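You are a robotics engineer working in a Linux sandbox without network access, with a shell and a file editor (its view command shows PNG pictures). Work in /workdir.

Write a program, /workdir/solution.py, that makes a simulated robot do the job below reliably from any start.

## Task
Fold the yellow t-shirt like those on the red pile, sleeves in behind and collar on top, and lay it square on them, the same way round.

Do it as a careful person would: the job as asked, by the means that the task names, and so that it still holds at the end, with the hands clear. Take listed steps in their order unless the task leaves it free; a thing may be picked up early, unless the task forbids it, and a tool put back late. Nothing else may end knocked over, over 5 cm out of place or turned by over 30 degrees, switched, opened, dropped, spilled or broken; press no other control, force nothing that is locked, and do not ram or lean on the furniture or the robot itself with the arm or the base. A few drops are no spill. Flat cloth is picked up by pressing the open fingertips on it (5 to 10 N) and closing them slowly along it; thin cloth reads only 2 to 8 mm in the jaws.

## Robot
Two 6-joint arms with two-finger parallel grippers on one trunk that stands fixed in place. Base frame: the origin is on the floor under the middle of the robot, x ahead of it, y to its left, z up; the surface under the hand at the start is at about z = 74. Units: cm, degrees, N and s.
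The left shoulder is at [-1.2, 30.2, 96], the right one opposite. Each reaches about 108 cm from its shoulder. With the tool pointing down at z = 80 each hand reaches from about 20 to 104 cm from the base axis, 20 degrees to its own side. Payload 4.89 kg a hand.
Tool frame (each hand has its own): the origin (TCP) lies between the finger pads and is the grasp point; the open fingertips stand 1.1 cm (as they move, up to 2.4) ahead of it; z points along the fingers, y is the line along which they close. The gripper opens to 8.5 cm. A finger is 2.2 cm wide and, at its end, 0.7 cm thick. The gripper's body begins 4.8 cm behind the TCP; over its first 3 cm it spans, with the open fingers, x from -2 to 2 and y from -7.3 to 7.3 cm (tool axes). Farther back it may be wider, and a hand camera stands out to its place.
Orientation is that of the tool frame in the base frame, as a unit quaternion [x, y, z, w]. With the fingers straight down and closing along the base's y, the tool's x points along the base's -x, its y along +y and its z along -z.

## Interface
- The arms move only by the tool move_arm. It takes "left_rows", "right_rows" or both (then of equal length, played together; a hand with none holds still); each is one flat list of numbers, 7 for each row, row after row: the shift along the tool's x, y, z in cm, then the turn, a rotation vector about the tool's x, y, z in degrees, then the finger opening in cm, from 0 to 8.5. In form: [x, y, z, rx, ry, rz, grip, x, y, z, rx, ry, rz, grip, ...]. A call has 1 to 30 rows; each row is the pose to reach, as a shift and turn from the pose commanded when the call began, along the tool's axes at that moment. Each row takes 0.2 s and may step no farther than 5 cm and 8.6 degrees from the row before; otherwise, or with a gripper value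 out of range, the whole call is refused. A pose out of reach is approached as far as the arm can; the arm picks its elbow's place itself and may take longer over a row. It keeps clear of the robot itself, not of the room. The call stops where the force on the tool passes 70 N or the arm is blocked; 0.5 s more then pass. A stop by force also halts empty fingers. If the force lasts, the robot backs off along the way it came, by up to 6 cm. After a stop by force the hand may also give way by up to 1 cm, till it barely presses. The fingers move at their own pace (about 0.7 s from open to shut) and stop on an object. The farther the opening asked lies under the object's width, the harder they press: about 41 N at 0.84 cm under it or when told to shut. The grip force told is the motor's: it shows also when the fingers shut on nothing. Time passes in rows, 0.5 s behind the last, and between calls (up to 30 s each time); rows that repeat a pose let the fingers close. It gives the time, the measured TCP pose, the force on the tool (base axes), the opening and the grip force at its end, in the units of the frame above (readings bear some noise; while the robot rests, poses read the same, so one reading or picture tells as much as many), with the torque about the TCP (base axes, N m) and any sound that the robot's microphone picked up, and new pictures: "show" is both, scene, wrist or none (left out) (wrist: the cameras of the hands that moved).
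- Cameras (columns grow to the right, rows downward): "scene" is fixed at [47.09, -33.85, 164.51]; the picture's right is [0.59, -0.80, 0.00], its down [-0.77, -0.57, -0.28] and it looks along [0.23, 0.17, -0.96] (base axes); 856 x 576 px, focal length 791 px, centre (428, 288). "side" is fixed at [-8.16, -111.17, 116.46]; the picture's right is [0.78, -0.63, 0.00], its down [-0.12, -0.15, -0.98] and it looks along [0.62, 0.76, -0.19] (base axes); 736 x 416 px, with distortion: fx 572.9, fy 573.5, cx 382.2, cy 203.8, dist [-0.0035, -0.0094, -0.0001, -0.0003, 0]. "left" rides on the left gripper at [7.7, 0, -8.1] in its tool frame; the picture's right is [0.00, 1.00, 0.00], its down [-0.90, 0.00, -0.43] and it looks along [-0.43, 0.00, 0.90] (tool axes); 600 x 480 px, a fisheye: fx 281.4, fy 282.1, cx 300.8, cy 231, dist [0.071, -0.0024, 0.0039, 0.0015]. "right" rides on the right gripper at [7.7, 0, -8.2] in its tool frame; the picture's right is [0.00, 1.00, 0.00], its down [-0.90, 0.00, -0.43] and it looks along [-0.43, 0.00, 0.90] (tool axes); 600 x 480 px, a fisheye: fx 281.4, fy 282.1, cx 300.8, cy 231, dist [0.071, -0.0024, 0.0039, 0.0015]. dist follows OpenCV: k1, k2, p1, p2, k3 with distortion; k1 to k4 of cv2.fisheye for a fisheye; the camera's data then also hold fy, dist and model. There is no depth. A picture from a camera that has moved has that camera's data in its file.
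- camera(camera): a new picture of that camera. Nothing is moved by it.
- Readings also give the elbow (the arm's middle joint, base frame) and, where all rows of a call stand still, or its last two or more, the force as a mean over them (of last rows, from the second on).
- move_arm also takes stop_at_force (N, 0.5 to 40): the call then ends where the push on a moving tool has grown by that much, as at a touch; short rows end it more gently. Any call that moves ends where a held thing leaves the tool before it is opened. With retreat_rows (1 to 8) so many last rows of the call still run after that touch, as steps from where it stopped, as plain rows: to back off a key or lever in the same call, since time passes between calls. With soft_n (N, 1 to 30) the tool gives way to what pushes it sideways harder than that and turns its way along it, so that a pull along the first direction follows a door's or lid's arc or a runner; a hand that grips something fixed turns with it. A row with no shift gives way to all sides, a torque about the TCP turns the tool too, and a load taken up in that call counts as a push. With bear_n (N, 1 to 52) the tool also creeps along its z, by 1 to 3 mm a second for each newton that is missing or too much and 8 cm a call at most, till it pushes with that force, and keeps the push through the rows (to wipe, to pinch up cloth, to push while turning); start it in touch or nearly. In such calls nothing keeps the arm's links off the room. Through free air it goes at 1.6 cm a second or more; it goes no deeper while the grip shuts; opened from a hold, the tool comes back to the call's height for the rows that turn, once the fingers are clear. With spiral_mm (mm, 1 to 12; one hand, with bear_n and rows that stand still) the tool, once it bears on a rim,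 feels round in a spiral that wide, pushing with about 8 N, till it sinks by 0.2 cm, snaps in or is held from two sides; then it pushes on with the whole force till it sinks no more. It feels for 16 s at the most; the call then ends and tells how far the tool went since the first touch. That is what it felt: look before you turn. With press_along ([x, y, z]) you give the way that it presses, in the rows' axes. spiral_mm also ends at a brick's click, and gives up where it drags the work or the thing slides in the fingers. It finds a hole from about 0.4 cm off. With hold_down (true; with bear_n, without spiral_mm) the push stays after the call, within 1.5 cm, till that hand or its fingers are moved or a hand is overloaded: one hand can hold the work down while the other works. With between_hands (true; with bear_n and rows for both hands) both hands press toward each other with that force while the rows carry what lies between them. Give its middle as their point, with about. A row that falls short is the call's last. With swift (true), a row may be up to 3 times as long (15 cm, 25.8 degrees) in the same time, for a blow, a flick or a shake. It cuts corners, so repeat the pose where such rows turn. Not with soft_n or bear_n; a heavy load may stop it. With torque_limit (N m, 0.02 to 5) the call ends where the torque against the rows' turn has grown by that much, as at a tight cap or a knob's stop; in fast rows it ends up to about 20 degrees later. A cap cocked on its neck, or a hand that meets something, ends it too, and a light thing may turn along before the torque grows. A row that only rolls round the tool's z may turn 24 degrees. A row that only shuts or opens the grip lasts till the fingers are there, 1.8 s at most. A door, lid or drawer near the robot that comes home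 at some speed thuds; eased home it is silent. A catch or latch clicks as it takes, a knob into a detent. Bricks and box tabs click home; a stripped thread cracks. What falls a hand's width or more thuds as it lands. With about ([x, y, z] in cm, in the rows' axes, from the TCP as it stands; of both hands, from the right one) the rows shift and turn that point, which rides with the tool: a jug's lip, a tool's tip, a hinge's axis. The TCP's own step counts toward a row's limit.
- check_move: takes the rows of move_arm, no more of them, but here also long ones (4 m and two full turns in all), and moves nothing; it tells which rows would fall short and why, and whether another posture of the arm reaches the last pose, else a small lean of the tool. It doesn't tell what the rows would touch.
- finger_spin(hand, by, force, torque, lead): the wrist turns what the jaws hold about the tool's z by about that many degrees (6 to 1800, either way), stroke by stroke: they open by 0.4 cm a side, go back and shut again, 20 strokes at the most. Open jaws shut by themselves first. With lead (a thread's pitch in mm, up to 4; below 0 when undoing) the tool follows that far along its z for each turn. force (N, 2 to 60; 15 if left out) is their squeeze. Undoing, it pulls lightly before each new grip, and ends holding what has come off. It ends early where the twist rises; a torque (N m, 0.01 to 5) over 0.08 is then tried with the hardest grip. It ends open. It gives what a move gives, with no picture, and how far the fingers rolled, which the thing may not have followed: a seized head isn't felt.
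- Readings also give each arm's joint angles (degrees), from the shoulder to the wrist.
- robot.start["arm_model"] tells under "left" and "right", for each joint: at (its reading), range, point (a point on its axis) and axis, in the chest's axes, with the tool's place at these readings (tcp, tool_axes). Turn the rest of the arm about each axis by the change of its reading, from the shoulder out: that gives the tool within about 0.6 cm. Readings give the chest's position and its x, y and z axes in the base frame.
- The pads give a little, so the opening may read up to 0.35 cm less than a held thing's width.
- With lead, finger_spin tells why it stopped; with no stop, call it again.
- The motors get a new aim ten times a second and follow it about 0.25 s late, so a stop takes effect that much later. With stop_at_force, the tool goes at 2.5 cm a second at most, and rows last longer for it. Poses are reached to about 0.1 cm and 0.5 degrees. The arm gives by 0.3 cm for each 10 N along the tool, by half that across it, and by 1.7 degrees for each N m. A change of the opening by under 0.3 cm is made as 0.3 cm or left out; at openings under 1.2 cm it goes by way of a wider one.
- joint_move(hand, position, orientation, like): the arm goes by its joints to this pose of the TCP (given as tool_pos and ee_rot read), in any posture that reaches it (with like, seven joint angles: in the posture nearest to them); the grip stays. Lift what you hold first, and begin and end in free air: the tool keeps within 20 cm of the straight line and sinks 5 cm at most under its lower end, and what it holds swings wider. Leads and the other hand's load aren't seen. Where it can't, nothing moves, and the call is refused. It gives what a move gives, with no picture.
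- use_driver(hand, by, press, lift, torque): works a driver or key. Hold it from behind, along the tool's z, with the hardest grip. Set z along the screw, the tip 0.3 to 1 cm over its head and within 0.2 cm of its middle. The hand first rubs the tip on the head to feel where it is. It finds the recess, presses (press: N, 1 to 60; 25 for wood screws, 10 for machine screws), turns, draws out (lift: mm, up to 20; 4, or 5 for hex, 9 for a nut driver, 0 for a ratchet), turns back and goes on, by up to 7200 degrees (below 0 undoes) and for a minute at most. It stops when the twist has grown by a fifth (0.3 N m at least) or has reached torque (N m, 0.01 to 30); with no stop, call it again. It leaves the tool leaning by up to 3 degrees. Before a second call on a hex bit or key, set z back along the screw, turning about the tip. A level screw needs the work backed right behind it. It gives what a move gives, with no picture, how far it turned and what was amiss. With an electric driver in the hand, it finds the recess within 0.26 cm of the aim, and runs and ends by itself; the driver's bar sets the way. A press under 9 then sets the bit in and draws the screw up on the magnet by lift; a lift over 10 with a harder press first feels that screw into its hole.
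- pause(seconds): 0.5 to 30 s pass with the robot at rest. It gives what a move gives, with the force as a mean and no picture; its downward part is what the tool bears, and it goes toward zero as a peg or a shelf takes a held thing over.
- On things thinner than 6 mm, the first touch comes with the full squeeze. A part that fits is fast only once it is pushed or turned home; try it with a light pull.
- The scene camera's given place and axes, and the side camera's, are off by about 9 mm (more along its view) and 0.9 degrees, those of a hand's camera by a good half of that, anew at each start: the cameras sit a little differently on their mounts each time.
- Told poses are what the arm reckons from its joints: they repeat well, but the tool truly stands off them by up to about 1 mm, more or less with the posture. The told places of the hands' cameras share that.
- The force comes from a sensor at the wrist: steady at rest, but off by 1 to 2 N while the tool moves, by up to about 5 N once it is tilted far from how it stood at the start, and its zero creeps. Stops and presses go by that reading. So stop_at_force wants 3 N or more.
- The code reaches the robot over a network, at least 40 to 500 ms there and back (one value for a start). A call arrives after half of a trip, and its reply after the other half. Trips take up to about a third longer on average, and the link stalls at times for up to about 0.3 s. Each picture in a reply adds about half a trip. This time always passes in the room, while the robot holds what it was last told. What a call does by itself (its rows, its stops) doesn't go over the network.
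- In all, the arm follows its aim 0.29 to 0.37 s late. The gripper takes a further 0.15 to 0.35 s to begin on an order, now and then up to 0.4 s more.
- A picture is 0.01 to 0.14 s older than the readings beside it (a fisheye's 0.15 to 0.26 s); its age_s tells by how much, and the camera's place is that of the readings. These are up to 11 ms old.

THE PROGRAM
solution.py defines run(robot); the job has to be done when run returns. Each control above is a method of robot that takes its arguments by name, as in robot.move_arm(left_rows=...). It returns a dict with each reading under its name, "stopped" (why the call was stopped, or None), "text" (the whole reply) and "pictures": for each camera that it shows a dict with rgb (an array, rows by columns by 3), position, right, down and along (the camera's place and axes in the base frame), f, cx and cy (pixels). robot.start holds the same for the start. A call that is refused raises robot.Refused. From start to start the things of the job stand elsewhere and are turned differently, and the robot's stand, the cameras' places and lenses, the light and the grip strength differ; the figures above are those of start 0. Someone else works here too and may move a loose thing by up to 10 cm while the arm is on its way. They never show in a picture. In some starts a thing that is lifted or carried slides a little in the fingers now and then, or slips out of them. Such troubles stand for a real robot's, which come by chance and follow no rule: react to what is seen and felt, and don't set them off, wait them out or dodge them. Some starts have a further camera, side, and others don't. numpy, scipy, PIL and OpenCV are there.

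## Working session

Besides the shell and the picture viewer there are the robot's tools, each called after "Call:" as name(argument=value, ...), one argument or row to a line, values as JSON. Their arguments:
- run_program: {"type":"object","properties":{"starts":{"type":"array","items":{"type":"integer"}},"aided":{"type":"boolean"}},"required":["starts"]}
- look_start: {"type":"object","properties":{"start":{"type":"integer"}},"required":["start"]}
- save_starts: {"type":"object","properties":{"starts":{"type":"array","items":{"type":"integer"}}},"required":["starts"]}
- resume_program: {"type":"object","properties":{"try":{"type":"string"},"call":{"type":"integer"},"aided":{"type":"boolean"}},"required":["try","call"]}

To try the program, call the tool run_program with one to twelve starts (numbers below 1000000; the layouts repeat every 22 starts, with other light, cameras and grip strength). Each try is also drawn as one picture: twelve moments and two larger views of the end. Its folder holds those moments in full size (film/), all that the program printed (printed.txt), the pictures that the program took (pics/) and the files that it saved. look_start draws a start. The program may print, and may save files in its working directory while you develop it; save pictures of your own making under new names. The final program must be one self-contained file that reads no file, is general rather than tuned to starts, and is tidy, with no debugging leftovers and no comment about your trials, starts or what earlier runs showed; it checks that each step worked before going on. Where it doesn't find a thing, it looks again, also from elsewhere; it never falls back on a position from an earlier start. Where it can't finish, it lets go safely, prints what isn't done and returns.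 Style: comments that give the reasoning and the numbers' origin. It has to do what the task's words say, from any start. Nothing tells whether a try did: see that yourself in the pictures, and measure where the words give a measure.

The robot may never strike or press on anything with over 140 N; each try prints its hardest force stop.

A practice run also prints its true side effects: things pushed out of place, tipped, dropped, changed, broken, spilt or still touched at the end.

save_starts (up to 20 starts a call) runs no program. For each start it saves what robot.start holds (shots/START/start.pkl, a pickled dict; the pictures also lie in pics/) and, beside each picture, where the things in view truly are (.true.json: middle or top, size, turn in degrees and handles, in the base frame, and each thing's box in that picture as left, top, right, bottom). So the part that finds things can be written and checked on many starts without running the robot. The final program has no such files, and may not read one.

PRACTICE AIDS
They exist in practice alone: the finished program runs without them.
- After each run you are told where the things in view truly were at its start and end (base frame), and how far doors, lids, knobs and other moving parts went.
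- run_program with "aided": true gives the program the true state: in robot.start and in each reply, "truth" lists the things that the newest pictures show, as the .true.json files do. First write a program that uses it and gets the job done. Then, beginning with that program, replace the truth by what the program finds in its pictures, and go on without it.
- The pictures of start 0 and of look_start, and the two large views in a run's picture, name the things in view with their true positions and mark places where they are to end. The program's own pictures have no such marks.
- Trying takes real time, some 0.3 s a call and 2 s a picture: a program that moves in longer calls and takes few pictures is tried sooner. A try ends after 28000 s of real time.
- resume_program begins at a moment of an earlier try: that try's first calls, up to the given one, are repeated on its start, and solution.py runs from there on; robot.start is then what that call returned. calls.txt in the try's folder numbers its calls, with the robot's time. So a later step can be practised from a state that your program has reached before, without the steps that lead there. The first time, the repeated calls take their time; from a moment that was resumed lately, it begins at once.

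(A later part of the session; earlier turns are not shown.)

```bash
cd /workdir && sed -n 370,414p src/a_base.py; cat src/d_hands.py
```

```text
    def sample(self, image, points):
        cells = self.cells(points)
        return ndimage.map_coordinates(np.asarray(image, np.float32), [cells[..., 1], cells[..., 0]], order=1)

    def depth(self, mask):
        """How far each cell lies inside a patch."""
        return ndimage.distance_transform_edt(mask) / self.scale

    def peak(self, image):
        return self.grid.reshape(-1, 2)[np.argmax(image)]

    def area(self, mask):
        return mask.sum() / self.scale ** 2

    def outline(self, mask):
        """A patch's outline as evenly spaced, lightly smoothed points, anticlockwise."""
        if self.area(mask) < 8:
            raise Trouble("the cloth isn't in the picture")
        contour = max(cv2.findContours(mask.astype(np.uint8), cv2.RETR_EXTERNAL, cv2.CHAIN_APPROX_NONE)[0], key=len)
        ring = self.points(contour[::1 if cv2.contourArea(contour, True) > 0 else -1, 0])
        return spaced(ndimage.gaussian_filter1d(ring, 1.0, axis=0, mode="wrap"), self.STEP)

    def yellow(self):
        return self.seen & (self.blueness < -0.42) & (self.redness < 0.62)

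    def red(self):
        return self.seen & (self.redness > 0.45) & (self.blueness > -0.3)

    def light(self):
        """The logarithm of brightness, in which seams and creases show alike in sun and shade."""
        return np.log(self.rgb[..., :2].astype(np.float32).sum(2) + 4)

    def bare(self):
        """The table's own colour; the hands are as grey, but far darker."""
        grey = self.seen & (abs(self.redness) < 0.12) & (abs(self.blueness) < 0.2)
        return grey & (self.rgb[..., 1] > 0.55 * np.median(self.rgb[grey, 1])) if grey.any() else grey

    def shirt(self):
        """The shirt, with its print."""
        return ndimage.binary_fill_holes(largest(opened(self.yellow(), 1)))

    def pile(self):
        """The largest patch of plain red; a checked pattern doesn't outlast the opening."""
        return largest(opened(self.red(), 1.5 * self.scale))


# ---------------------------------------------------------------- hands at the table

class Hands:
    """Looking at the table and pinching cloth on it, in the table's frame.

    x runs along the near edge from the corner by the wall, y into the table,
    z up from its top. A hand is placed by its shut fingertips.
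    """

    TABLE = 74.0      # the robot's data give the table's height roughly; it is then felt
    DEADLINE = 1400.0  # s; the job takes 210, and each fresh go from a heap about 300 more
    PRESS = 0.38      # the arm gives 0.3 cm per 10 N: about 5 N with open fingers, 12 N shut
    PINCH = 4.0       # this opening gathers a pleat 2 cm high, which fills the pads
    CLEAR = 4.5       # from a pinch to the pile: the open finger's outside, at the pile's height
    HOLDING = 0.07    # empty jaws read under 0.05 cm, a thin pleat of the shirt 0.1 or more
    # Corners of the gripper's body and of its camera, in the tool's frame.
    HULL = np.array([(x, s * y, z) for s in (-1, 1) for x, y, z in
                     ((2, 7.3, -5), (-2, 7.3, -5), (-4.5, 4.5, -12), (10.5, 2.5, -8))])

    def __init__(self, robot):
        self.rig = Rig(robot)
        self.arms = self.rig.arms
        self.pile, self.pile_top = None, 4.0   # a guess, until the top has been felt

    def room(self, hand, pose, other=None):
        """What is left of the arm's reach, and of its way to the wall, the table, its own base and the other wrist."""
        arm, p, fingers = self.arms[hand], pose[:3], pose[3:6]
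        wrist, end = p - fingers * arm.hand, arm.chain(p, fingers)[1]
        room = min(arm.spare(p, fingers) - 1.5, p[0] + (self.HULL @ arm.axes(pose)[0]).min(),
                   norm((wrist - arm.base)[:2]) - 29.0)   # the arm refuses to fold up closer than 28 cm
        if end[1] > -7:
            # A leaning hand lowers the forearm's end, which is about 7 cm thick and has the pile to clear.
            room = min(room, end[2] - 13.0)
        if hand == "left":
            # The forearm, about 5.5 cm thick to each side, runs one wrist offset nearer the wall than the hand.
            room = min(room, wrist[0] - abs(arm.offset) - 5.5)
        if other is not None:
            room = min(room, norm(wrist - other[:3] + other[3:6] * arm.hand) - 17.0)
        return room

    def first_with_room(self, hand, poses, other=None):
        options = []
        for pose in poses:
            options.append((self.room(hand, pose, other), pose))
            if options[-1][0] >= 0:
                break
        return max(options, key=lambda option: option[0])[1]

    def pose(self, hand, xy, z, front=heading(90), level=False, other=None, aim=False):
        """The fingertips' lowest point at (xy, z), the jaws closing across `front`.

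        Where the arm needs it the hand leans away from the shoulder or toward the
        wall; with `level` only in the plane of `front`, so both fingertips touch alike,
        and with `aim` about the table's point, so the camera keeps it in view.
        """
        arm, front = self.arms[hand], unit(front)
        away = np.asarray(xy) - arm.base[:2]
        turns = (0, 30, 60, 90) if hand == "left" else (0, 30, 180)
        ways = [front * np.sign(front @ away)] if level else [heading(angle_of(away) + a) for a in turns]

        def leaned(tilt, toward):
            fingers = leaning(tilt, toward)
            tips = at(xy, 0) - z * fingers if aim else at(xy, z + FINGER * math.sin(math.radians(tilt)))
            return arm.pose(tips - TIP * fingers, fingers, front)

        return self.first_with_room(hand, (leaned(t, way) for t in range(0, 70, 3) for way in ways), other)

    def poses(self, level=False, **spots):
        """Poses for spots (xy, z, front); the right wrist makes way for the left."""
        poses = {}
        for hand in sorted(spots):
            poses[hand] = self.pose(hand, *spots[hand], level=level, other=poses.get("left"))
        return poses

    def front_for(self, hand, xy, wish, either=True):
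        """The front nearest to the wish with which the hand can pinch at xy.

        Leaning by over 36 degrees would bring the hand's camera down on the table.
        """
        def cost(front):
            pose = self.pose(hand, xy, 0, front, level=True)
            tilt = math.degrees(math.acos(min(1.0, -pose[5])))
            short = max(0.0, -self.room(hand, pose))
            off = math.degrees(math.acos(min(1.0, abs(front @ unit(wish)))))
            return off + 0.6 * tilt + 10 * max(0.0, tilt - 36) + 100 * short + 0.05 * abs(pose[6])

        angles = np.r_[np.arange(-60, 61, 10), np.arange(120, 241, 10) if either else []]
        return min((heading(angle_of(wish) + a) for a in angles), key=cost)

    def tips(self, hand):
        return self.rig.tcp(hand) + TIP * self.rig.axes(hand)[:, 2]

    def front(self, hand):
        return -self.rig.axes(hand)[:2, 0]

    def holds(self, hand):
        return self.rig.grip[hand] == 0 and self.rig.width(hand) > self.HOLDING

    def go(self, **move):
        return self.rig.plan().go(**move)

    def run(self, plan, look=False, **options):
        """Carry out a plan; raises Trouble unless the hands arrive with what they held."""
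        held = [h for h in self.arms if self.holds(h)]
        stopped = plan.run(look, **options)
        note(self.rig, stopped, plan)  # DEV
        for hand in held:
            if self.rig.grip[hand] == 0 and not self.holds(hand):
                raise Spoilt(f"the shirt slipped from the {hand} hand")
        if stopped and "stop_at_force" not in options:
            raise Trouble(stopped)
        if not stopped and max(norm(plan.state[h][:3] - self.rig.tcp(h)) for h in plan.used) > 2.5:
            raise Trouble("an arm fell short of its aim")
        return stopped

    def parked(self):
        """The left hand clear of the right arm's way, and farther from the wall than its forearm reaches."""
        return self.pose("left", (36, -34), 26)

    def view(self, hand, centre=(48, 28), span=(52, 36), z=0.3, scale=5.0):
        view = TopView(self.rig.picture(hand), np.subtract(centre, span), np.add(centre, span), z, scale)
        show(view)  # DEV
        return view

    def look_at(self, xy, z, front=heading(90), **others):
        """Take a picture with the right hand's open fingers over xy."""
        self.run(self.go(right=self.pose("right", xy, z, front, aim=True), grip=OPEN, ease=2, **others).wait(1), look=True)

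    def look(self):
        """The whole working area; from 50 cm up the camera sees 60 cm between the picture's top and the fingers."""
        if self.rig.time() > self.DEADLINE:
            raise Lost("too much time has gone")
        for xy in ((35, 26), (65, 22)):
            self.look_at(xy, 50, left=self.parked())
            self.follow_pile()
            view = self.view("right")
            if view.area(view.shirt()) > 60:
                return view
        raise Lost("the yellow shirt is nowhere on the table")

    def follow_pile(self):
        """Whether the right hand's newest picture shows that the pile has been moved."""
        before = self.pile.centre
        self.pile.follow(TopView(self.rig.picture("right"), before - 28, before + 28, self.pile_top - 1, 4.0))
        return self.pile.centre is not before

    def feel(self, xy, z):
        """The height of the surface at xy, found with a light touch within 3 cm of z."""
        self.run(self.go(right=[self.pose("right", xy, z + 12), self.pose("right", xy, z + 3)], grip=0.0, ease=2).wait(1))
        touched = self.run(self.go(right=self.pose("right", xy, z - 3), speed=2), stop_at_force=3.5)
        height = self.tips("right")[2]
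        self.run(self.go(right=self.pose("right", xy, z + 10)))
        if not touched:
            raise Trouble("the fingers met nothing where the pictures show a surface")
        return height

    def find_table(self):
        """Lay the working frame on the table's corner, looking from 65 cm above it."""
        rig = self.rig
        rig.set_frame(np.zeros(3), np.eye(3))
        for bearing, distance in ((-3, 54), (-30, 54), (-15, 40), (-55, 50)):
            xy = rig.right.base[:2] + distance * heading(bearing)
            self.run(self.go(right=rig.right.pose(at(xy, self.TABLE + 56), front=heading(bearing - 42))).wait(1), look=True)
            found = find_table(rig.picture("right"), self.TABLE)
            if found:
                corner, along = found
                rig.set_frame(at(corner, self.TABLE), np.column_stack([at(along, 0), at(left_of(along), 0), UP]))
                return
        raise Lost("no table with a yellow shirt and a red pile was found")

    def survey(self):
        """Find the table and the pile, feel their heights, and correct the right camera's given place."""
        rig = self.rig
        self.find_table()
        view = self.view("right", (60, 28), (64, 36))
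        free = view.depth(view.bare()) * (abs(view.grid - (40, 28)) < 18).all(2)
        pile = view.grid[view.pile()].mean(0)
        self.run(self.go(left=self.parked(), right=self.pose("right", (40, 28), 30)))
        rig.set_frame(rig.origin + UP * self.feel(view.peak(free), 0), rig.frame)

        # From one spot, facing two opposite ways, the camera's mounting error shifts the pile opposite ways.
        places = []
        for front in (heading(180), heading(0)):
            self.look_at(pile + 7.7 * front, 34, front)
            view = self.view("right", pile, 30, self.pile_top - 1)
            places.append(view.grid[view.pile()].mean(0))
        error = (places[0] - places[1]) / 2
        if norm(error) < 2:
            rig.camera_shift["right"] += at(error, 0) @ rig.axes("right")
        log("table", rig.origin, "camera", error, places)  # DEV
        pile = np.mean(places, 0)
        self.pile_top = self.feel(pile, self.pile_top)

        # An error along the camera's view would scale the pile, and shows as a shift between two views.
        first, second = (self.pile_from(pile, aside).centre for aside in (-7, 7))
        error = (second[0] - first[0]) / 14 * (rig.picture("right").place[2] - self.pile_top + 1)
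        if abs(error) < 2:
            rig.camera_shift["right"] += error * UP @ rig.axes("right")
        log("height", error, first, second)  # DEV
        self.measure_pile(pile)

    def pile_from(self, xy, aside=0.0):
        """Look straight down on the pile, whose rounded edges lie 1 cm under its top."""
        self.look_at(xy + (aside, 6), self.pile_top + 24)
        view = self.view("right", xy, 28, self.pile_top - 1, 8.0)
        mask = view.pile()
        return Box(view.outline(mask), collar_end(view, mask))

    def measure_pile(self, xy):
        """Measure the pile, again from nearer if it has been moved."""
        for _ in range(3):
            self.pile = self.pile_from(xy)
            log("pile", self.pile_top, self.pile.centre, angle_of(self.pile.axis), self.pile.width, self.pile.length)  # DEV
            if norm(self.pile.centre - xy) < 4:
                return
            xy = self.pile.centre
        raise Trouble("the pile couldn't be measured")

    def close_tip(self, hand, tip):
        """A tip that was seen from afar, found again in the hand's newest picture."""
        view = self.view(hand, tip.place, 16, 1.0, 8.0)
        inside = ndimage.binary_erosion(view.seen, iterations=4)
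        tips = [t for t in find_tips(view.outline(view.shirt()))
                if t.out @ tip.out > 0.4 and view.sample(inside, t.place[None])[0] > 0.9]
        if not tips:
            raise Trouble("a corner of the shirt is no longer where it was")
        return max(tips, key=lambda t: 0.5 * (t.place - tip.place) @ tip.out - norm(t.place - tip.place))

    def pinch(self, opening=PINCH, floor=0.0, **spots):
        """Press the open fingertips on the cloth and shut them along it; spots are (xy, front)."""
        def poses(z):
            return self.poses(True, **{h: (xy, floor + z, front) for h, (xy, front) in spots.items()})

        self.run(self.rig.plan().go(**through(poses(10), poses(3)), grip=opening, ease=2)
                 .go(**poses(-self.PRESS), speed=7).wait(1).grip(**dict.fromkeys(spots, 0.0)))
        missed = [h for h in spots if not self.holds(h)]
        if missed:
            self.run(self.rig.plan().grip(**dict.fromkeys(spots, opening)).go(**poses(10)))
            raise Trouble(f"the {missed[0]} hand caught no cloth")

    def release(self, *hands, **sweeps):
        """Open just enough to free the pleat, and rise clear of it; a low sweep (x, y, z) first rolls it out flat."""
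        def moved(share, up):
            goals = {h: self.tips(h) + share * sweeps.get(h, 3 * UP) + up * UP for h in hands}
            return self.poses(**{h: (goal[:2], goal[2], self.front(h)) for h, goal in goals.items()})

        self.run(self.rig.plan().grip(**dict.fromkeys(hands, 2.5)).go(**through(moved(1, 0), moved(1.2, 5)), speed=15))

    def let_go(self):
        """Free both hands. What one still holds aloft is drawn out over the table, so that its corners show."""
        holding = [h for h in self.arms if self.holds(h) and self.tips(h)[2] > 6]
        others = [h for h in self.arms if h not in holding[-1:]]
        self.release(*others)
        if holding:
            hand = holding[-1]
            away = {"left": self.parked()} if hand == "right" else {"right": self.pose("right", (75, 25), 40)}
            here = self.tips(hand)
            path = [self.pose(hand, here[:2], max(here[2], 25), self.front(hand)), self.pose(hand, (42, 21), 54),
                    self.pose(hand, (34, 17), 28), self.pose(hand, (18, 10), 3)]
            self.run(self.go(**{hand: path}, **away, ease=4))
            self.release(hand)
```

```bash
cd /workdir && cat src/e_spread.py
```

```text
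# ---------------------------------------------------------------- spreading

class Spreader(Hands):
    """Turns a heap into a shirt that lies flat on its face, hem toward the robot.

    Hung from any point, the shirt's lowest point is a corner. Hung from a cuff,
    that is the far hem corner or the other cuff; hung from both, the lowest
    corner on the left hand's side shares a side seam with what that hand holds.
    Held by this pair the shirt hangs flat, and is laid down like a tablecloth.
    """

    DIAGONAL = norm(Layout.CUFF + Layout.HEM)
    LEFT_REACH = 21.0   # how far into the table the left hand can pinch, leaning by 30 degrees
    # The ways of the hem corner and the cuff in laying the shirt down, 35.5 cm apart, which leaves the
    # seam just slack. They begin as high as the shirt hangs and go aside faster than down, so the far side
    # trails from its first touch, by 10 cm in all. Drawing back toward the robot unfolds the collar.
    LAYING = np.array([((46, 12, 47), (53, 45.5, 57)), ((59, 12, 42), (70, 44, 54)), ((53, 12.5, 32), (56, 46.5, 42)),
                       ((39, 10.5, 20), (39, 45.3, 27)), ((25, 8, 9), (22, 43, 12)), ((17, 7, 4), (12, 42, 5)),
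                       ((12.5, 6, 2.5), (5.2, 41, 2.5))])

    def spread(self):
        """Returns the layout, once the shirt lies smooth and face down."""
        side = None
        for laid in range(9):
            view = self.look()
            layout = Layout(view)
            log("layout", layout.origin, angle_of(layout.axis), layout.top_misfit, layout.misfits, layout.sleeves, layout.face_up, view.area(view.shirt()))  # DEV
            # A smooth shirt fits its pattern to about 1 cm. Folding draws out some rumples, and more
            # are put up with each time, as every new hold also shears the front against the back a little.
            smooth = layout.top_misfit < 1.4 + 0.06 * laid and max(layout.flaws.values()) < 2.0 + 0.35 * laid
            smooth = smooth and not self.again(laid)  # DEV
            sides = [s for s in (1, -1) if self.can_take(layout, s)]
            if len(sides) == 2 and smooth and not layout.face_up and layout.axis[1] > 0.97:
                return layout
            # A flaw stays in the side that is held, and falls out of the other. Taking the far side turns the
            # shirt over; by the wall the hands must lean and pinch less neatly, so that isn't done twice running.
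            costs = {s: layout.flaws[s] + 1.5 * (layout.face_up != (s == 1)) + 2.5 * (s == side == -1) for s in sides}
            costs = {1: 0} if self.again(laid) and 1 in sides else costs  # DEV
            side = min(costs, key=costs.get) if sides and laid != 5 else None
            if side:
                self.pinch_side(layout, side)
            else:
                self.take_from_heap(view)
            self.lay_out()
        raise Trouble("the shirt wouldn't lie flat")

    def again(self, laid): return False  # DEV

    def can_take(self, layout, side):
        """Whether two thirds of the shirt lie open, with a side's two corners a seam apart and within reach."""
        if layout.area < 1130 or layout.sleeves[side] < 19 or layout.edge(side, 4, 4) < 8:
            return False
        hem, cuff = layout.place(list(layout.holds(side).values()))
        return 0.5 < hem[1] < 17 and 29 < norm(cuff - hem) < 41

    def pinch_side(self, layout, side, opening=Hands.PINCH):
        spots = {h: layout.place(spot) for h, spot in layout.holds(side).items()}
        spots["left"] += layout.axis * max(0.0, 1.8 - spots["left"][1])   # the fingers must land on the table
        inward = side * left_of(layout.axis)
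        for hand, xy in spots.items():
            # Close to the pile the right jaws close along its edge: the other way they are only a finger wide.
            gap = self.pile.beyond(xy)
            wish, clear = (inward, 2 * FINGER) if hand == "right" and gap < self.CLEAR else (layout.axis, self.CLEAR)
            xy = xy + inward * max(0.0, clear - gap)
            spots[hand] = xy, self.front_for(hand, xy, wish, either=False)
        self.pinch(opening, **spots)
        return spots

    def take_from_heap(self, view):
        """Ends with a hem corner in the left hand and the cuff of the same side in the right."""
        tip = self.lowest_tip(view)
        for _ in range(6):
            if not (tip and self.pick(tip)):
                self.grab()
            tip, length = self.trail(self.DIAGONAL)
            if length > 36 and tip.place[1] > self.LEFT_REACH - 4:
                tip, length = self.trail(length + 1)
            if length < 36 or tip.place[1] > self.LEFT_REACH:
                # That hold was far from any corner, but the trailing end is one.
                self.put_down("right", tip.place + 0.6 * length * heading(60), left=self.parked())
                continue
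            self.pinch_left(tip)
            near, far = self.third_corners(length)
            # A cuff or a hem corner hangs 17 to 21 cm low; the collar's points hang less low, and are blunter.
            low = near and near.depth > 15
            if low and far and norm(near.place - far.place) > 29:
                # Only the hem's corners lie so far apart (32 cm), so both hands had cuffs.
                tip = Tip(np.array([11.0, 6.0]), heading(215), 90)
                self.put_down("left", tip.place - 1.1 * tip.out)
                if self.pick(tip):
                    return self.swing_round(near)
                tip = None
            elif low and length > 46 and not (far and far.turn > near.turn + 8):
                # Closing across the cuff's edge, and turning back from there, leaves the sleeve untwisted.
                return self.pinch(right=(near.place - 1.6 * near.out, heading(angle_of(near.out) + 55)))
            else:
                # The right hand had a hem corner or the collar: begin again from the likeliest cuff.
                tip = max(filter(None, (near, far)), key=lambda t: t.turn, default=None)
                self.put_down("left", self.tips("left")[:2] + (2, 3))
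        raise Trouble("no two corners of the shirt were found")

    def put_down(self, hand, xy, **others):
        self.run(self.go(**{hand: self.pose(hand, xy, 3.5)}, **others, ease=2))
        self.release(hand)

    def pinch_left(self, tip):
        spot = tip.place - 1.1 * tip.out
        self.pinch(left=(spot, self.front_for("left", spot, heading(np.clip(angle_of(-tip.out), 65, 115)), False)))

    def swing_round(self, hem):
        """Carry the held cuff beyond its hem corner, with the seam slack, and take that corner with the left hand."""
        lifted = self.pose("right", self.tips("right")[:2], 14, self.front("right"))
        self.run(self.go(right=[lifted, self.pose("right", hem.place + (2, 27), 14)], ease=2)
                 .go(left=self.pose("left", hem.place - (1, 5), 20), grip=OPEN, ease=2).wait(1), look=True)
        self.pinch_left(self.close_tip("left", hem))

    def free_tips(self, view):
        """Tips where the hand has room beside the wall, the table's edge and the pile."""
        return [t for t in find_tips(view.outline(view.shirt()))
                if t.place[0] > 7 and t.place[1] > 2 and self.pile.beyond(t.place) > self.CLEAR]

    def lowest_tip(self, view):
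        """The heap's likeliest corner: the sharpest of those that lie flat, as a fold's open end does not."""
        ring = view.outline(view.shirt())
        middle = np.maximum(ring.mean(0), (20, 8))
        pictures = []
        for aside in (-8, 8):
            self.look_at(middle + (aside, 3), np.clip(1.2 * np.ptp(ring[:, 1]), 26, 50))
            pictures.append(self.rig.picture("right"))
        near = TopView(pictures[1], middle - 40, middle + 40, 0.0, 8.0)
        show(near)  # DEV
        tips = sorted(self.free_tips(near), key=lambda t: -t.turn)[:5]
        if not tips:
            return None
        places = np.array([triangulate(pictures[1], pictures[0], tip.place) for tip in tips])
        log("tips", [(p, round(t.turn)) for t, p in zip(tips, places)])  # DEV
        # A corner turns by about 90 degrees; a centimetre of height counts as much as 20 of them.
        # The two views give heights to about 0.7 cm.
        raised = np.maximum(0.0, places[:, 2] - np.percentile(places[:, 2], 25) - 0.7)
        best = np.argmax(np.minimum([t.turn for t in tips], 95) - 20 * raised)
        return Tip(places[best, :2], tips[best].out, tips[best].turn)

    def pick(self, tip):
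        """Pinch a tip with the right hand, after a last close look in case the shirt has moved; False on a miss."""
        front = self.front_for("right", tip.place, tip.out)
        self.look_at(tip.place + 2 * tip.out + 2 * front, 16, front, left=self.parked())
        try:
            tip = self.close_tip("right", tip)
            spot = tip.place - 1.1 * tip.out
            if self.pile.beyond(spot) > self.CLEAR:
                self.pinch(right=(spot, self.front_for("right", spot, front, either=False)))
                return True
        except Trouble as trouble:
            print("taking the shirt elsewhere:", trouble)
        return False

    def grab(self):
        """Pinch the shirt where it is broadest, also on the pile, with the height found by touch."""
        def broadest(view):
            # Over the pile's edge, only one finger would bear on the cloth.
            free = (view.grid > (6, 1)).all(2) & (abs(self.pile.beyond(view.grid)) > 3)
            return view.peak(view.depth(view.shirt() & free))

        self.look_at(broadest(self.look()) + (0, 6), 34)
        xy = broadest(self.view("right", z=2.0))
        floor = self.feel(xy, 2 + self.pile_top * (self.pile.beyond(xy) < 0))
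        self.pinch(floor=floor, right=(xy, self.front_for("right", xy, heading(90))))
        # Straight up, so that the shirt doesn't drag the pile along.
        self.run(self.go(right=self.pose("right", xy, 40, self.front("right")), ease=2))

    def trail(self, expected):
        """Hang the shirt from the right hand and draw it out; returns the trailing corner and its distance."""
        here, height = self.tips("right")[:2], max(12, self.tips("right")[2])
        # If it hangs as long as expected, the corner ends within the left hand's reach.
        # The shirt passes to the left of the pile.
        start, way = np.array([24.0, 3.5]), heading(60)
        middle = np.array([32.0, 18.0])   # should the shirt slip, it falls well inside the table
        high = expected + 8
        self.run(self.go(right=[self.pose("right", here, height, self.front("right")),
                                self.pose("right", (here + middle) / 2, 40, heading(150)),
                                self.pose("right", middle, high - 3, heading(150)),
                                self.pose("right", start, high, heading(150))], left=self.parked(), ease=6))
        # The hand goes aside faster than down, so the lower end trails from its first touch and can't bunch up.
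        self.run(self.go(right=[self.pose("right", start + 3 * way, high - 6, heading(150)),
                                self.pose("right", start + 0.385 * expected * way, 0.79 * expected, heading(150)),
                                self.pose("right", start + 0.77 * expected * way, 0.475 * expected, heading(120)),
                                self.pose("right", start + (expected + 4) * way, 15)],
                         left=[self.parked(), self.parked(), self.pose("left", start + (7, -12), 28),
                               self.pose("left", start + (6, 2), 24)], ease=3).wait(1), look=True)
        view = self.view("left", start + 15 * way, 28)
        tip = min(find_tips(view.outline(view.shirt())), key=lambda t: t.place @ way)
        length = norm(self.tips("right") - at(tip.place, 0))
        log("trail", tip.place, tip.out, tip.turn, length)  # DEV
        return tip, length

    def third_corners(self, length):
        """Hang the shirt from both hands and lay it toward the wall; the right hand then lets go.

        Returns the lowest corners of the left hand's half and of the right hand's, where there are any.
        """
        way = heading(80)

        def both(x, z):
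            # A shorter hold leaves room on the table for a sleeve that sticks out past the left hand.
            left = np.array([x, np.clip(self.DIAGONAL - length, 1, 9)])
            return self.poses(left=(left, z), right=(left + (length - 1) * way, z, heading(100)))

        self.run(self.go(**through(both(34, 22), both(37, 42)), ease=4).wait(1))
        self.run(self.go(**through(both(31, 32), both(16, 14)), ease=3).grip(right=OPEN))
        self.look_at((44, 26), 34)
        view = self.view("right")
        halves = [], []
        for tip in find_tips(view.outline(view.shirt())):
            tip.depth, along = (tip.place - self.tips("left")[:2]) @ sides_of(way)
            if tip.depth > 9:   # the rest is cloth that hung from the hands
                halves[int(along > length / 2)].append(tip)
        log("third", [(t.place, round(t.turn), (t.place - self.tips("left")[:2]) @ sides_of(way)) for half in halves for t in half])  # DEV
        return [max(half, key=lambda t: t.depth, default=None) for half in halves]

    def lay_out(self):
        """Hang the shirt from the held side, and lay it down as near the wall as the right arm reaches."""
        def step(hem, cuff):
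            return self.poses(left=(hem[:2], hem[2]), right=(cuff[:2], cuff[2], heading(95)))

        for shift in np.outer(np.arange(0, 10, 0.5), (1, -0.35, 0)):
            last = step(*self.LAYING[-1] + shift)["right"]
            # It is to lean by 40 degrees at most, with which it could also pinch there.
            if self.room("right", last) >= 0 and last[5] < -0.76:
                break
        log("shift", shift)  # DEV
        steps = [step(*spots) for spots in self.LAYING + shift]
        middle = (self.tips("left")[0] + self.LAYING[0, 0, 0]) / 2
        lifted = self.poses(left=((middle, 7), 28), right=((middle + 6, 38), 34, heading(60)))
        self.run(self.go(**through(lifted, *steps[:2]), ease=5).wait(2))
        self.run(self.go(**through(*steps[2:]), ease=3))
        self.release("left", "right")
```

```bash
cd /workdir && cat src/f_fold.py; cat devhooks.py ed1.py lg.sh
```

```text
# ---------------------------------------------------------------- folding and stacking

class Folder(Spreader):
    """Folds the sides in and the hem up, then turns the packet over on to the pile."""

    OVERHANG = 7.3   # of the fold, past the table's edge; any more would hang straight down
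    NIP = 3.0        # a fold bears little weight, and a smaller pleat leaves less of a lump
    NEAT = 2.5       # the task's allowance in size and place
    axis = heading(90)   # from the hem to the collar, as last seen

    def half_widths(self):
        """At the hem and at the cuff. The strip is to widen upward, since a packet that hangs from its fold
        narrows at the shoulders, and its wings flop over if the fold is wider than 21 cm."""
        return {"left": self.pile.width / 2 - 1.0, "right": self.pile.width / 2 + 0.1}

    def fold_right(self):
        layout = self.spread()
        # Drawn 8 cm from the wall, the other side can be pinched with upright hands.
        room = self.pile.beyond(layout.place(np.linspace(Layout.HEM, Layout.HALF[5], 12))).min()
        self.fold_side(layout, 1, self.half_widths(), np.clip(room - 3, 2, 8))

    def fold_left(self):
        layout = Layout(self.look(), (-1,))
        halves = self.half_widths()
        right = {"left": layout.edge(1, 4), "right": layout.edge(1, Layout.CUFF[1])}
        log("layout", layout.origin, angle_of(layout.axis), layout.misfits, layout.sleeves, right, halves)  # DEV
        error = right["right"] - halves["right"]
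        if layout.misfits[-1] > 2 or layout.sleeves[-1] < 20 or abs(error) > 3.2:
            raise Spoilt("the first side isn't folded straight")
        # Half of the first fold's error goes into the width, and half into the collar's place.
        # The outer sleeve draws its shoulder in when the packet hangs, so this side is left wider.
        extra = {"left": 0.0, "right": error / 2 + 0.6}
        self.fold_side(layout, -1, {h: 2 * halves[h] - right[h] + extra[h] for h in halves})

    def fold_side(self, layout, side, halves, draw=0.0):
        """Carry the hem corner and the cuff over the fold's line in low arcs, after drawing them outward."""
        spots = self.pinch_side(layout, side, self.NIP)
        (hem, hem_front), (cuff, cuff_front) = spots.values()
        out, steps = -side * left_of(layout.axis), []
        if draw > 0:
            def drawn(hem, share, z):
                """Raised cloth sags, and so draws the shirt by a quarter of its height more."""
                return self.poses(left=(hem + out * (share * draw - z / 4), z, hem_front),
                                  right=(cuff + out * (share * draw - z / 8 - 1.3), z / 2 + 5.2, cuff_front))

            # Wherever a rumple had left the hem corner, it goes where the pattern has it.
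            proper = layout.place(Layout.HEM + Layout.INSIDE)
            steps = [drawn(hem, 0, 4), drawn((hem + proper) / 2, 0.6, 6), drawn(proper, 1, 1.5), drawn(proper, 1, 1.5)]
            spots["left"] = proper, hem_front
            halves = dict(halves, left=halves["left"] - 1.3)   # the hem stretches, and follows less far
        # The pinch gathers a little of the way, and more so on the sleeve.
        # With a radius under 2.2 cm the hem's narrow flap wouldn't turn over.
        radius = {h: max(2.2, (xy - layout.origin) @ out - halves[h] - gather)
                  for (h, (xy, _)), gather in zip(spots.items(), (0.4, 0.9))}
        # Mirrored in a line that slants outward, the cuff lands higher up; but the side seam must stay slack.
        rise = {"left": 0.0, "right": np.clip(34.8 - (cuff - spots["left"][0]) @ layout.axis, -3, 1)}
        log("fold", spots, radius, rise, draw)  # DEV

        def swung(a):
            return self.poses(**{h: (xy + out * (draw - radius[h] * (1 - math.cos(a))) + layout.axis * rise[h] * math.sin(a / 2),
                                     min(0.9 * radius[h] + 0.5, 7) * math.sin(a) + 1.3 * a / math.pi, front)
                                 for h, (xy, front) in spots.items()})

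        steps += [swung(a) for a in np.radians(range(60 if steps else 30, 181, 30))]
        self.run(self.go(**through(*steps), speed=18, ease=2))
        # The hem's narrow flap needs a push to stay over; at the cuff, one would drag the sleeve and the shoulder in.
        self.release("left", "right", left=at(-3.5 * out, 3.0))

    def fold_half(self):
        """Draw the strip toward the robot by its hem, and fold that up over the table's edge."""
        view = self.look()
        strip = Box(view.outline(view.shirt()), heading(90))
        axis = self.axis = strip.axis
        log("strip", strip.centre, angle_of(axis), strip.width, strip.length, strip.beyond(strip.ring).max(), strip.beyond(strip.ring).min())  # DEV
        show(view, [], [strip.corners()])  # DEV
        # The upper half will show, and from its waist, where the fold comes, it ends about 1 cm wider.
        shoulders, waist = (strip.width_at(down) - self.pile.width for down in (8, self.pile.length))
        log("widths", shoulders, waist)  # DEV
        if (not -self.NEAT - 0.7 < waist < 1.8 or abs(shoulders) > self.NEAT + 0.3
                or abs(strip.length - Layout.COLLAR[1]) > 4 or strip.beyond(strip.ring).max() > 3 or axis[1] < 0.93):
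            raise Spoilt("the sides aren't folded to the pile's width")
        spots = {}
        for hand, side in (("left", -1), ("right", 1)):
            inward = side * left_of(axis)
            corner = strip.ring[np.argmax(strip.ring @ (-inward - axis))]
            hem = (strip.ring[abs((strip.ring - corner) @ inward - 1.7) < 1.1] @ axis).min()
            # The near finger lands on the hem's very edge, as a stub left hanging would curl under.
            spots[hand] = (corner + 1.7 * inward + (hem - corner @ axis + self.PINCH / 2 + 0.1) * axis, inward)
        self.pinch(**spots)
        collar, length = strip.point(0, 1), self.pile.length + 1.3
        # Where the collar has to stop, and where the fold then comes to lie.
        stop = collar - axis * (collar[1] / axis[1] - length + self.OVERHANG)
        fold = stop - length * axis
        # From the fold to each pinch, less what the pinch gathers and the fold's roundness.
        flap = {h: (collar - xy) @ axis - length - 3.1 for h, (xy, _) in spots.items()}
        log("half", spots, stop, flap)  # DEV

        def both(share, extra, z):
            return self.poses(**{h: (xy + axis * ((fold - xy) @ axis + share * flap[h] + extra), z, front)
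                                 for h, (xy, front) in spots.items()})

        # The hem is drawn high, or the strip's own weight would pull it off the table.
        # From 20 cm up it sags in a chain's curve that is 10 cm longer than it is wide.
        start = (spots["left"][0] - fold) @ axis
        self.run(self.go(**through(both(0, start - 2, 6), both(0, start - 9, 14), both(-1, 6.6, 20)), speed=18, ease=3))
        self.run(self.go(**through(both(0, -3, 23), both(0.35, 0, 21.5), both(0.7, 0, 14), both(0.92, 0, 7), both(1, 0, 2.8)),
                         speed=20, ease=2))
        self.release("left", "right", **dict.fromkeys(spots, at(4.5 * axis, 2.0)))

    def jaws(self, xy, z, axis, tilt, front):
        """The right hand leaning along an axis with one finger above the other; less, if the arm has no room."""
        def leaned(t):
            return self.arms["right"].pose(at(xy, z) - TIP * leaning(t, axis), leaning(t, axis), front)

        return self.first_with_room("right", map(leaned, np.arange(tilt, -30, -2)))

    def stack(self):
        """Clamp the packet's overhanging fold, hang it, turn it round, and lay it on the pile collar first."""
        self.run(self.go(left=self.pose("left", (30, -48), 34), right=self.pose("right", (45, 15), 30), grip=OPEN, ease=2))
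        self.measure_pile(self.pile.centre)
        spot, axis, hang = self.find_clamp()
        side = left_of(axis)
        # The overhang droops 4 cm. The open lower fingertip, 2.5 cm behind and 3.7 cm under the shut ones' place,
        # passes beneath it to 0.9 cm from the table, and swings it up and out.
        before, *scoop = (self.jaws(spot + x * axis, z, axis, 73, side) for x, z in ((-7, -2), (1.1, -0.9), (0, 2.7)))
        self.run(self.go(right=[self.jaws(spot - 12 * axis, 20, axis, 35, side), before], ease=2)
                 .go(right=scoop[0], speed=12).wait(1).go(right=scoop[1], speed=10).wait(1))
        self.run(self.rig.plan().grip(right=0.0), look=True)
        if not self.holds("right"):
            self.run(self.go(right=before, grip=OPEN))
            raise Trouble("the jaws missed the packet")
        # Lifted with a leaning hand, the packet's wings would fall forward into pleats. So the hand swings
        # past upright while the far half still lies flat. Ways and heights are shares of the hanging length.
        lift = ((0.06, 0.3, 45), (0.24, 0.5, 12), (0.55, 0.68, -25), (0.85, 0.88, -15), (0.95, 1.0, 0), (0.95, 1.3, 0))
        self.run(self.go(right=[self.jaws(spot + x * hang * axis, z * hang, axis, tilt, side) for x, z, tilt in lift],
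                         speed=14, ease=2))
        self.lay_on_pile(hang)

    def find_clamp(self):
        """Where the fingertips go on the packet, its direction, and the length that will hang from them."""
        self.look_at((26, 10), 36)
        view = self.view("right", (30, 10), (34, 26), 1.5, 8.0)
        if view.area(view.shirt()) < 200:
            raise Spoilt("the packet is no longer at the table's edge")
        packet = Box(view.outline(view.shirt()), self.axis)
        # The strip showed its direction better. More than 5 degrees aslant, the arm would meet the robot's body.
        axis = heading(np.clip((2 * angle_of(self.axis) + angle_of(packet.axis)) / 3, 85, 95))
        edge = near_edge(view, packet.centre[0])
        # Shut this far in, the jaws hold the sleeves too; from a shallow hold the hanging packet rolls up.
        spot = packet.centre + axis * (edge + 0.5 - packet.centre[1]) / axis[1]
        depth, hang = (spot - packet.point(0, -1)) @ axis, (packet.point(0, 1) - spot) @ axis
        log("packet", packet.centre, angle_of(axis), packet.width, packet.length, packet.beyond(packet.ring).max(), "edge", edge, depth, hang)  # DEV
        show(view, [spot], [packet.corners()])  # DEV
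        if abs(packet.width - self.pile.width) > self.NEAT + 0.7 or abs(hang + self.OVERHANG - 1 - self.pile.length) > 3 or depth < 2:
            raise Spoilt("the packet isn't folded to the pile's size")
        return spot, axis, hang

    def lay_on_pile(self, hang):
        pile, top = self.pile, self.pile_top

        def above(run, z, tilt):
            """`run` is the way from the pile's collar end toward the robot."""
            return self.jaws(pile.point(0, 1) - pile.axis * run, top + z, pile.axis, tilt, -left_of(pile.axis))

        # The packet's lower end hangs 2.5 cm nearer the robot than the fingers.
        hover = above(-2.6, hang + 4, 0)
        halfway = self.pose("right", (self.tips("right")[:2] + hover[:2]) / 2, top + hang + 5)
        self.run(self.go(right=[halfway, hover], ease=6).wait(2), look=True)
        if self.follow_pile():
            self.run(self.go(right=above(-2.6, hang + 4, 0), ease=6).wait(1))
        # The collar touches down before the hand leans, or the shoulders would curl under. A nearly taut arc
        # then leaves no crease. Leaning by over 50 degrees would bring the knuckles down on the pile.
        arc = ((-0.09, 0.97, 0), (0.15, 0.9, 15), (0.38, 0.78, 35), (0.62, 0.6, 48), (0.85, 0.36, 50))
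        path = [above(run * hang, z * hang, tilt) for run, z, tilt in arc] + [above(hang + 1.5, 1.5, 50)]
        self.run(self.go(right=path, speed=14, ease=2))
        self.run(self.rig.plan().grip(right=3.0).go(right=[above(pile.length + 3.5, 4, 44), above(pile.length + 5.5, 12, 20)], speed=12))

    def inspect(self):
        self.look_at(self.pile.centre + (0, 3), self.pile_top + 26)
        view = self.view("right", self.pile.centre, 24, self.pile_top + 1.2, 10.0)
        if view.area(view.shirt()) < 100:
            raise Spoilt("the shirt isn't on the pile")
        found = faults(view, self.pile, self.NEAT)
        if found:
            too_late = self.rig.time() > self.DEADLINE - 200
            raise (Lost if too_late else Spoilt)("the shirt is on the pile, but not neat, for " + " and ".join(found))

    def do_job(self):
        """Each step first looks whether the one before it worked; after a mishap it is tried again."""
        steps = [self.survey, self.fold_right, self.fold_left, self.fold_half, self.stack, self.inspect]
        done = 0
        for attempt in range(20):
            try:
                if attempt and done:
                    self.let_go()
                for step in steps[done:]:
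                    step()
                    done += 1
                return
            except Lost:
                raise
            except Exception as trouble:   # also a refused move, or an outline that no shape can be fitted to
                print("trying again:", trouble)
                log("TROUBLE", trouble, "" if isinstance(trouble, Trouble) else __import__("traceback").format_exc())  # DEV
                if isinstance(trouble, Spoilt) or any(map(self.holds, self.arms)):
                    done = min(done, 1)
        raise Lost("too many steps went wrong")


def run(robot):
    folder = Folder(robot)
    try:
        folder.do_job()
        print("The yellow shirt lies folded on the pile.")
    except Lost as reason:
        print("Not done: the yellow shirt doesn't lie neatly folded on the pile, as", reason)
        if any(map(folder.holds, folder.arms)):
            try:
                folder.let_go()
            except (Trouble, robot.Refused) as trouble:
                print("Letting go of the shirt failed too:", trouble)
import os, time, re, pickle
_F=[]; _init=Hands.__init__
def _i(self,robot): _init(self,robot); _F.append(self)
Hands.__init__=_i
_t0=time.time(); _log=open('log.txt','a'); _n=[0]
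np.set_printoptions(precision=1,suppress=True,linewidth=200)
START=int((re.search(r'start(\d+)',os.getcwd()) or [0,0])[1])
Rig.force=lambda self,hand: np.array(self.now[hand + '_ft_force']) @ self.frame
def log(*a): print(*a,file=_log,flush=True)
def note(rig,stopped,plan):
    o=['t%.1f rt%d rows%d'%(rig.now['time_s'],time.time()-_t0,sum(len(l['left']) for l in plan.legs))]
    for h in rig.arms:
        z=rig.axes(h)[:,2]
        o+=[h[0],rig.tcp(h)+TIP*z,'tilt%d roll%d w%.2f'%(math.degrees(math.acos(min(1,-z[2]))),rig.pose(h)[6],rig.width(h)),'F',rig.force(h)]
    log(*o,stopped or '')
    for h in plan.used:
        if norm(plan.state[h][:3]-rig.tcp(h))>1: log('   SHORT',h,plan.state[h][:3],rig.tcp(h),' | '.join(l for l in rig.now['text'].split('\n') if not re.match(r'(time_s|left_|right_|chest|truth)',l))[:400])
    extra=[l for l in rig.now['text'].split('\n') if not re.match(r'(time_s|left|right|chest|truth)',l)]
    if extra and not stopped: log('   TEXT',' | '.join(extra)[:300])
    for t in rig.now.get('truth') or []:
        if 'yellow' in t['name']: log('   truth',*((np.array(t['own_corners']+[t['neck']])-rig.origin)@rig.frame),t['lies_open'],t['top_z'])
    if _F and rig.origin[2]:
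        np.savez('frame.npz',o=rig.origin,f=rig.frame)
        f=_F[0]; pickle.dump(dict(o=rig.origin,f=rig.frame,shift=rig.camera_shift,top=f.pile_top,pile=f.pile and f.pile.__dict__),open('state.pkl','wb'))
def show(view,marks=(),lines=()):
    im=view.rgb.copy(); im[~view.seen]=im[~view.seen]//2
    for x in range(-10,110,10):
        for y in range(-10,70,10): cv2.circle(im,tuple(view.cells((x,y)).astype(int)),1,(255,255,255),-1)
    for m in marks: cv2.circle(im,tuple(view.cells(m).astype(int)),3,(255,0,255),1)
    for l in lines: cv2.polylines(im,[view.cells(l).astype(np.int32)],True,(0,0,255),1)
    _n[0]+=1; cv2.imwrite('top%02d.png'%_n[0],im[::-1,:,::-1])

def resumed(robot,run):
    f=Folder(robot); z=pickle.load(open(f'/workdir/runs/{run}/state.pkl','rb')); f.rig.set_frame(z['o'],z['f']); f.rig.camera_shift=z['shift']; f.pile_top=z['top']
    f.pile=Box.__new__(Box); f.pile.__dict__.update(z['pile']); return f
RUN=int((re.search(r'/(\d+)_',os.getcwd()) or [0,0])[1])
import re
def sub(f,a,b):
    s=open(f).read(); assert s.count(a)==1,(f,a,s.count(a)); open(f,'w').write(s.replace(a,b))
def between(f,a,b,new):
    s=open(f).read(); i=s.index(a); j=s.index(b,i) if b else len(s); open(f,'w').write(s[:i]+new+s[j:])
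# compact log: lg.sh RUN [from-line-regex]
sed -E -e 's/ rt[0-9]+ rows[0-9]+//' -e 's/F \[[^]]*\]//g' -e 's/np.float64//g' -e 's/array//g' -e 's/([0-9]\.[0-9])[0-9]{3,}/\1/g' -e 's/ +/ /g' -e 's/\[ /[/g' -e 's/tilt/t/g' -e 's/roll/r/g' runs/$1/log.txt | grep -v "${3:- truth}" | cut -c1-${2:-170}
```

```bash
cd /workdir && cat t17.py t21.py fin.py fake.py; ls runs | tail -30
```

```text
from fake import *
import sys
def setup(R):
    r=Fake(1); f=Folder(r); r.rig=f.rig
    z=pickle.load(open(f'runs/{R}/state.pkl','rb')); f.rig.set_frame(z['o'],z['f']); f.pile_top=z['top']
    f.pile=Box.__new__(Box); f.pile.__dict__.update(z['pile']); return f,z
def thirds(R,z):
    out=[]
    for p in sorted(glob.glob(f'runs/{R}/pics/*_right.png')):
        c=json.load(open(p[:-4]+'.json')); q=(np.array(c['position'])-z['o'])@z['f']
        if norm(q-(44,18.3,44.5))<1.5: out.append(p)
    return out
if __name__=='__main__':
  import dev
  for R in ['042_start49','042_start50','042_start67','042_start70']+['048_start10%d'%i for i in range(4)]:
    f,z=setup(R); L=[];last=0
    for l in open(f'runs/{R}/log.txt'):
        if l.startswith('trail'): last=float(l.split()[-1])
        if l.startswith('third'): L.append(last)
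    P=thirds(R,z); print(R,len(P),len(L))
    dev.note=lambda *a:None; dev.log=lambda *a:None
    for p,length in zip(P,L):
        f.rig.picture=lambda h: Picture(loadcam(p),z['o'],z['f'])
        near,far=f.third_corners(length)
        low=near and near.depth>15
        k='CC' if low and far and norm(near.place-far.place)>29 else 'HC' if low and length>46 and not (far and far.turn>near.turn+8) else 'again'
        print('  ',p[-13:],round(length,1),k,*[t and (t.place.round(),round(t.depth),round(t.turn)) for t in (near,far)])
from t17 import *
import dev
for R in ('042_start67','038_start46','048_start102','049_start107'):
    f,z=setup(R); print(R,f.rig.right.base)
    f.rig.grip={'left':0,'right':0}
    f.rig.now=dict(f.rig.now)
    f.run(f.go(**f.poses(left=((30,8),1),right=((40,42),1))))
    f.lay_out()
    for xy in ((10,39),(12,39),(14,39)):
        fr=f.front_for('right',xy,heading(90),False); p=f.pose('right',xy,0,fr,level=True); print(xy,round(angle_of(fr)),round(math.degrees(math.acos(-p[5]))),round(f.room('right',p),1))
"""finals: true top height, extents, my measures"""
from dev import *
import sys,re
src=open('prof.py').read(); exec(src[src.index('def mask_of'):src.index('np.set_printoptions')])
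ims=[];lab=[]
for R in sys.argv[1:]:
    fs=sorted(glob.glob(f'runs/{R}/top*.png'),key=lambda f:int(f.split('top')[1][:-4])); sh=[cv2.imread(f).shape[:2] for f in fs]
    fin=[fs[i] for i,s in enumerate(sh) if s==(480,480) and sh[i-1]!=s]
    L=open(f'runs/{R}/log.txt').read().split('\n'); ang=None
    for l in L:
        if l.startswith('pile'): ang=float(l.split(']')[1].split()[0])
        if l.startswith('   truth'): top=float(l.split()[-1])
        if l.startswith('final') and fin:
            f=fin.pop(0); r=ring_of(mask_of(f),10)
            if ang is None: ang=angle_of(Box(r,heading(90)).axis)
            loc=r@sides_of(heading(ang)); ext=np.ptp(loc,axis=0); v=[float(x) for x in l.split(']')[1].split()]
            print(R,'top %.1f'%(top-78.1),'ext',ext,'fill %.2f'%(cv2.contourArea(r.astype(np.float32))/np.prod(ext)),'dW %.1f dL %.1f turn %.0f'%tuple(v[:3]))
            im=cv2.imread(f); M=cv2.getRotationMatrix2D((240,240),90-ang,1); ims.append(cv2.warpAffine(im,M,(480,480))[80:400,80:400]); lab.append(R.replace('_start','s')+' %.1f'%(top-78.1))
cv2.imwrite('v/a.png',mont(ims,min(7,len(ims)),270 if len(ims)>5 else 380,lab))
"""kinematic dry run: replays rows, no pictures"""
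from dev import *
class Fake:
    Refused=RuntimeError
    def __init__(s,i=0):
        s.start=shot(i); s.now={k:v for k,v in s.start.items()}; s.t=0; s.rig=None
    def move_arm(s,**a):
        now=dict(s.now); n=0
        for h in('left','right'):
            if h+'_rows' in a:
                rows=np.array(a[h+'_rows']).reshape(-1,7); n=len(rows); assert n<=30
                p=np.array(now[h+'_tool_pos']); R=Rotation.from_quat(now[h+'_ee_rot'])
                P=p+R.apply(rows[:,:3]); Q=R*Rotation.from_rotvec(rows[:,3:6],degrees=True)
                if s.rig:
                    rg=s.rig; sp=min(rg.arms[h].spare((x-rg.origin)@rg.frame,q.as_matrix()[:,2]@rg.frame) for x,q in zip(P,Q))
                    if sp<0.5: print('   !! reach',h,round(sp,1))
                now[h+'_tool_pos']=list(P[-1]); now[h+'_ee_rot']=list(Q[-1].as_quat()); now[h+'_grip_width']=max(rows[-1,6],0.3)
        s.t+=n*0.2+0.7; now['time_s']=s.t; now['stopped']=None; s.now=now; return now
048_start101
048_start102
048_start103
049_start104
049_start105
049_start106
049_start107
050_start119
050_start124
050_start129
050_start130
051_start119
051_start124
051_start129
051_start130
052_start116
052_start124
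052_start129
052_start130
053_start138
053_start143
053_start146
053_start151
054_start138
055_start143
056_start130
057_start138
058_start138
059_start130
060_start143
```

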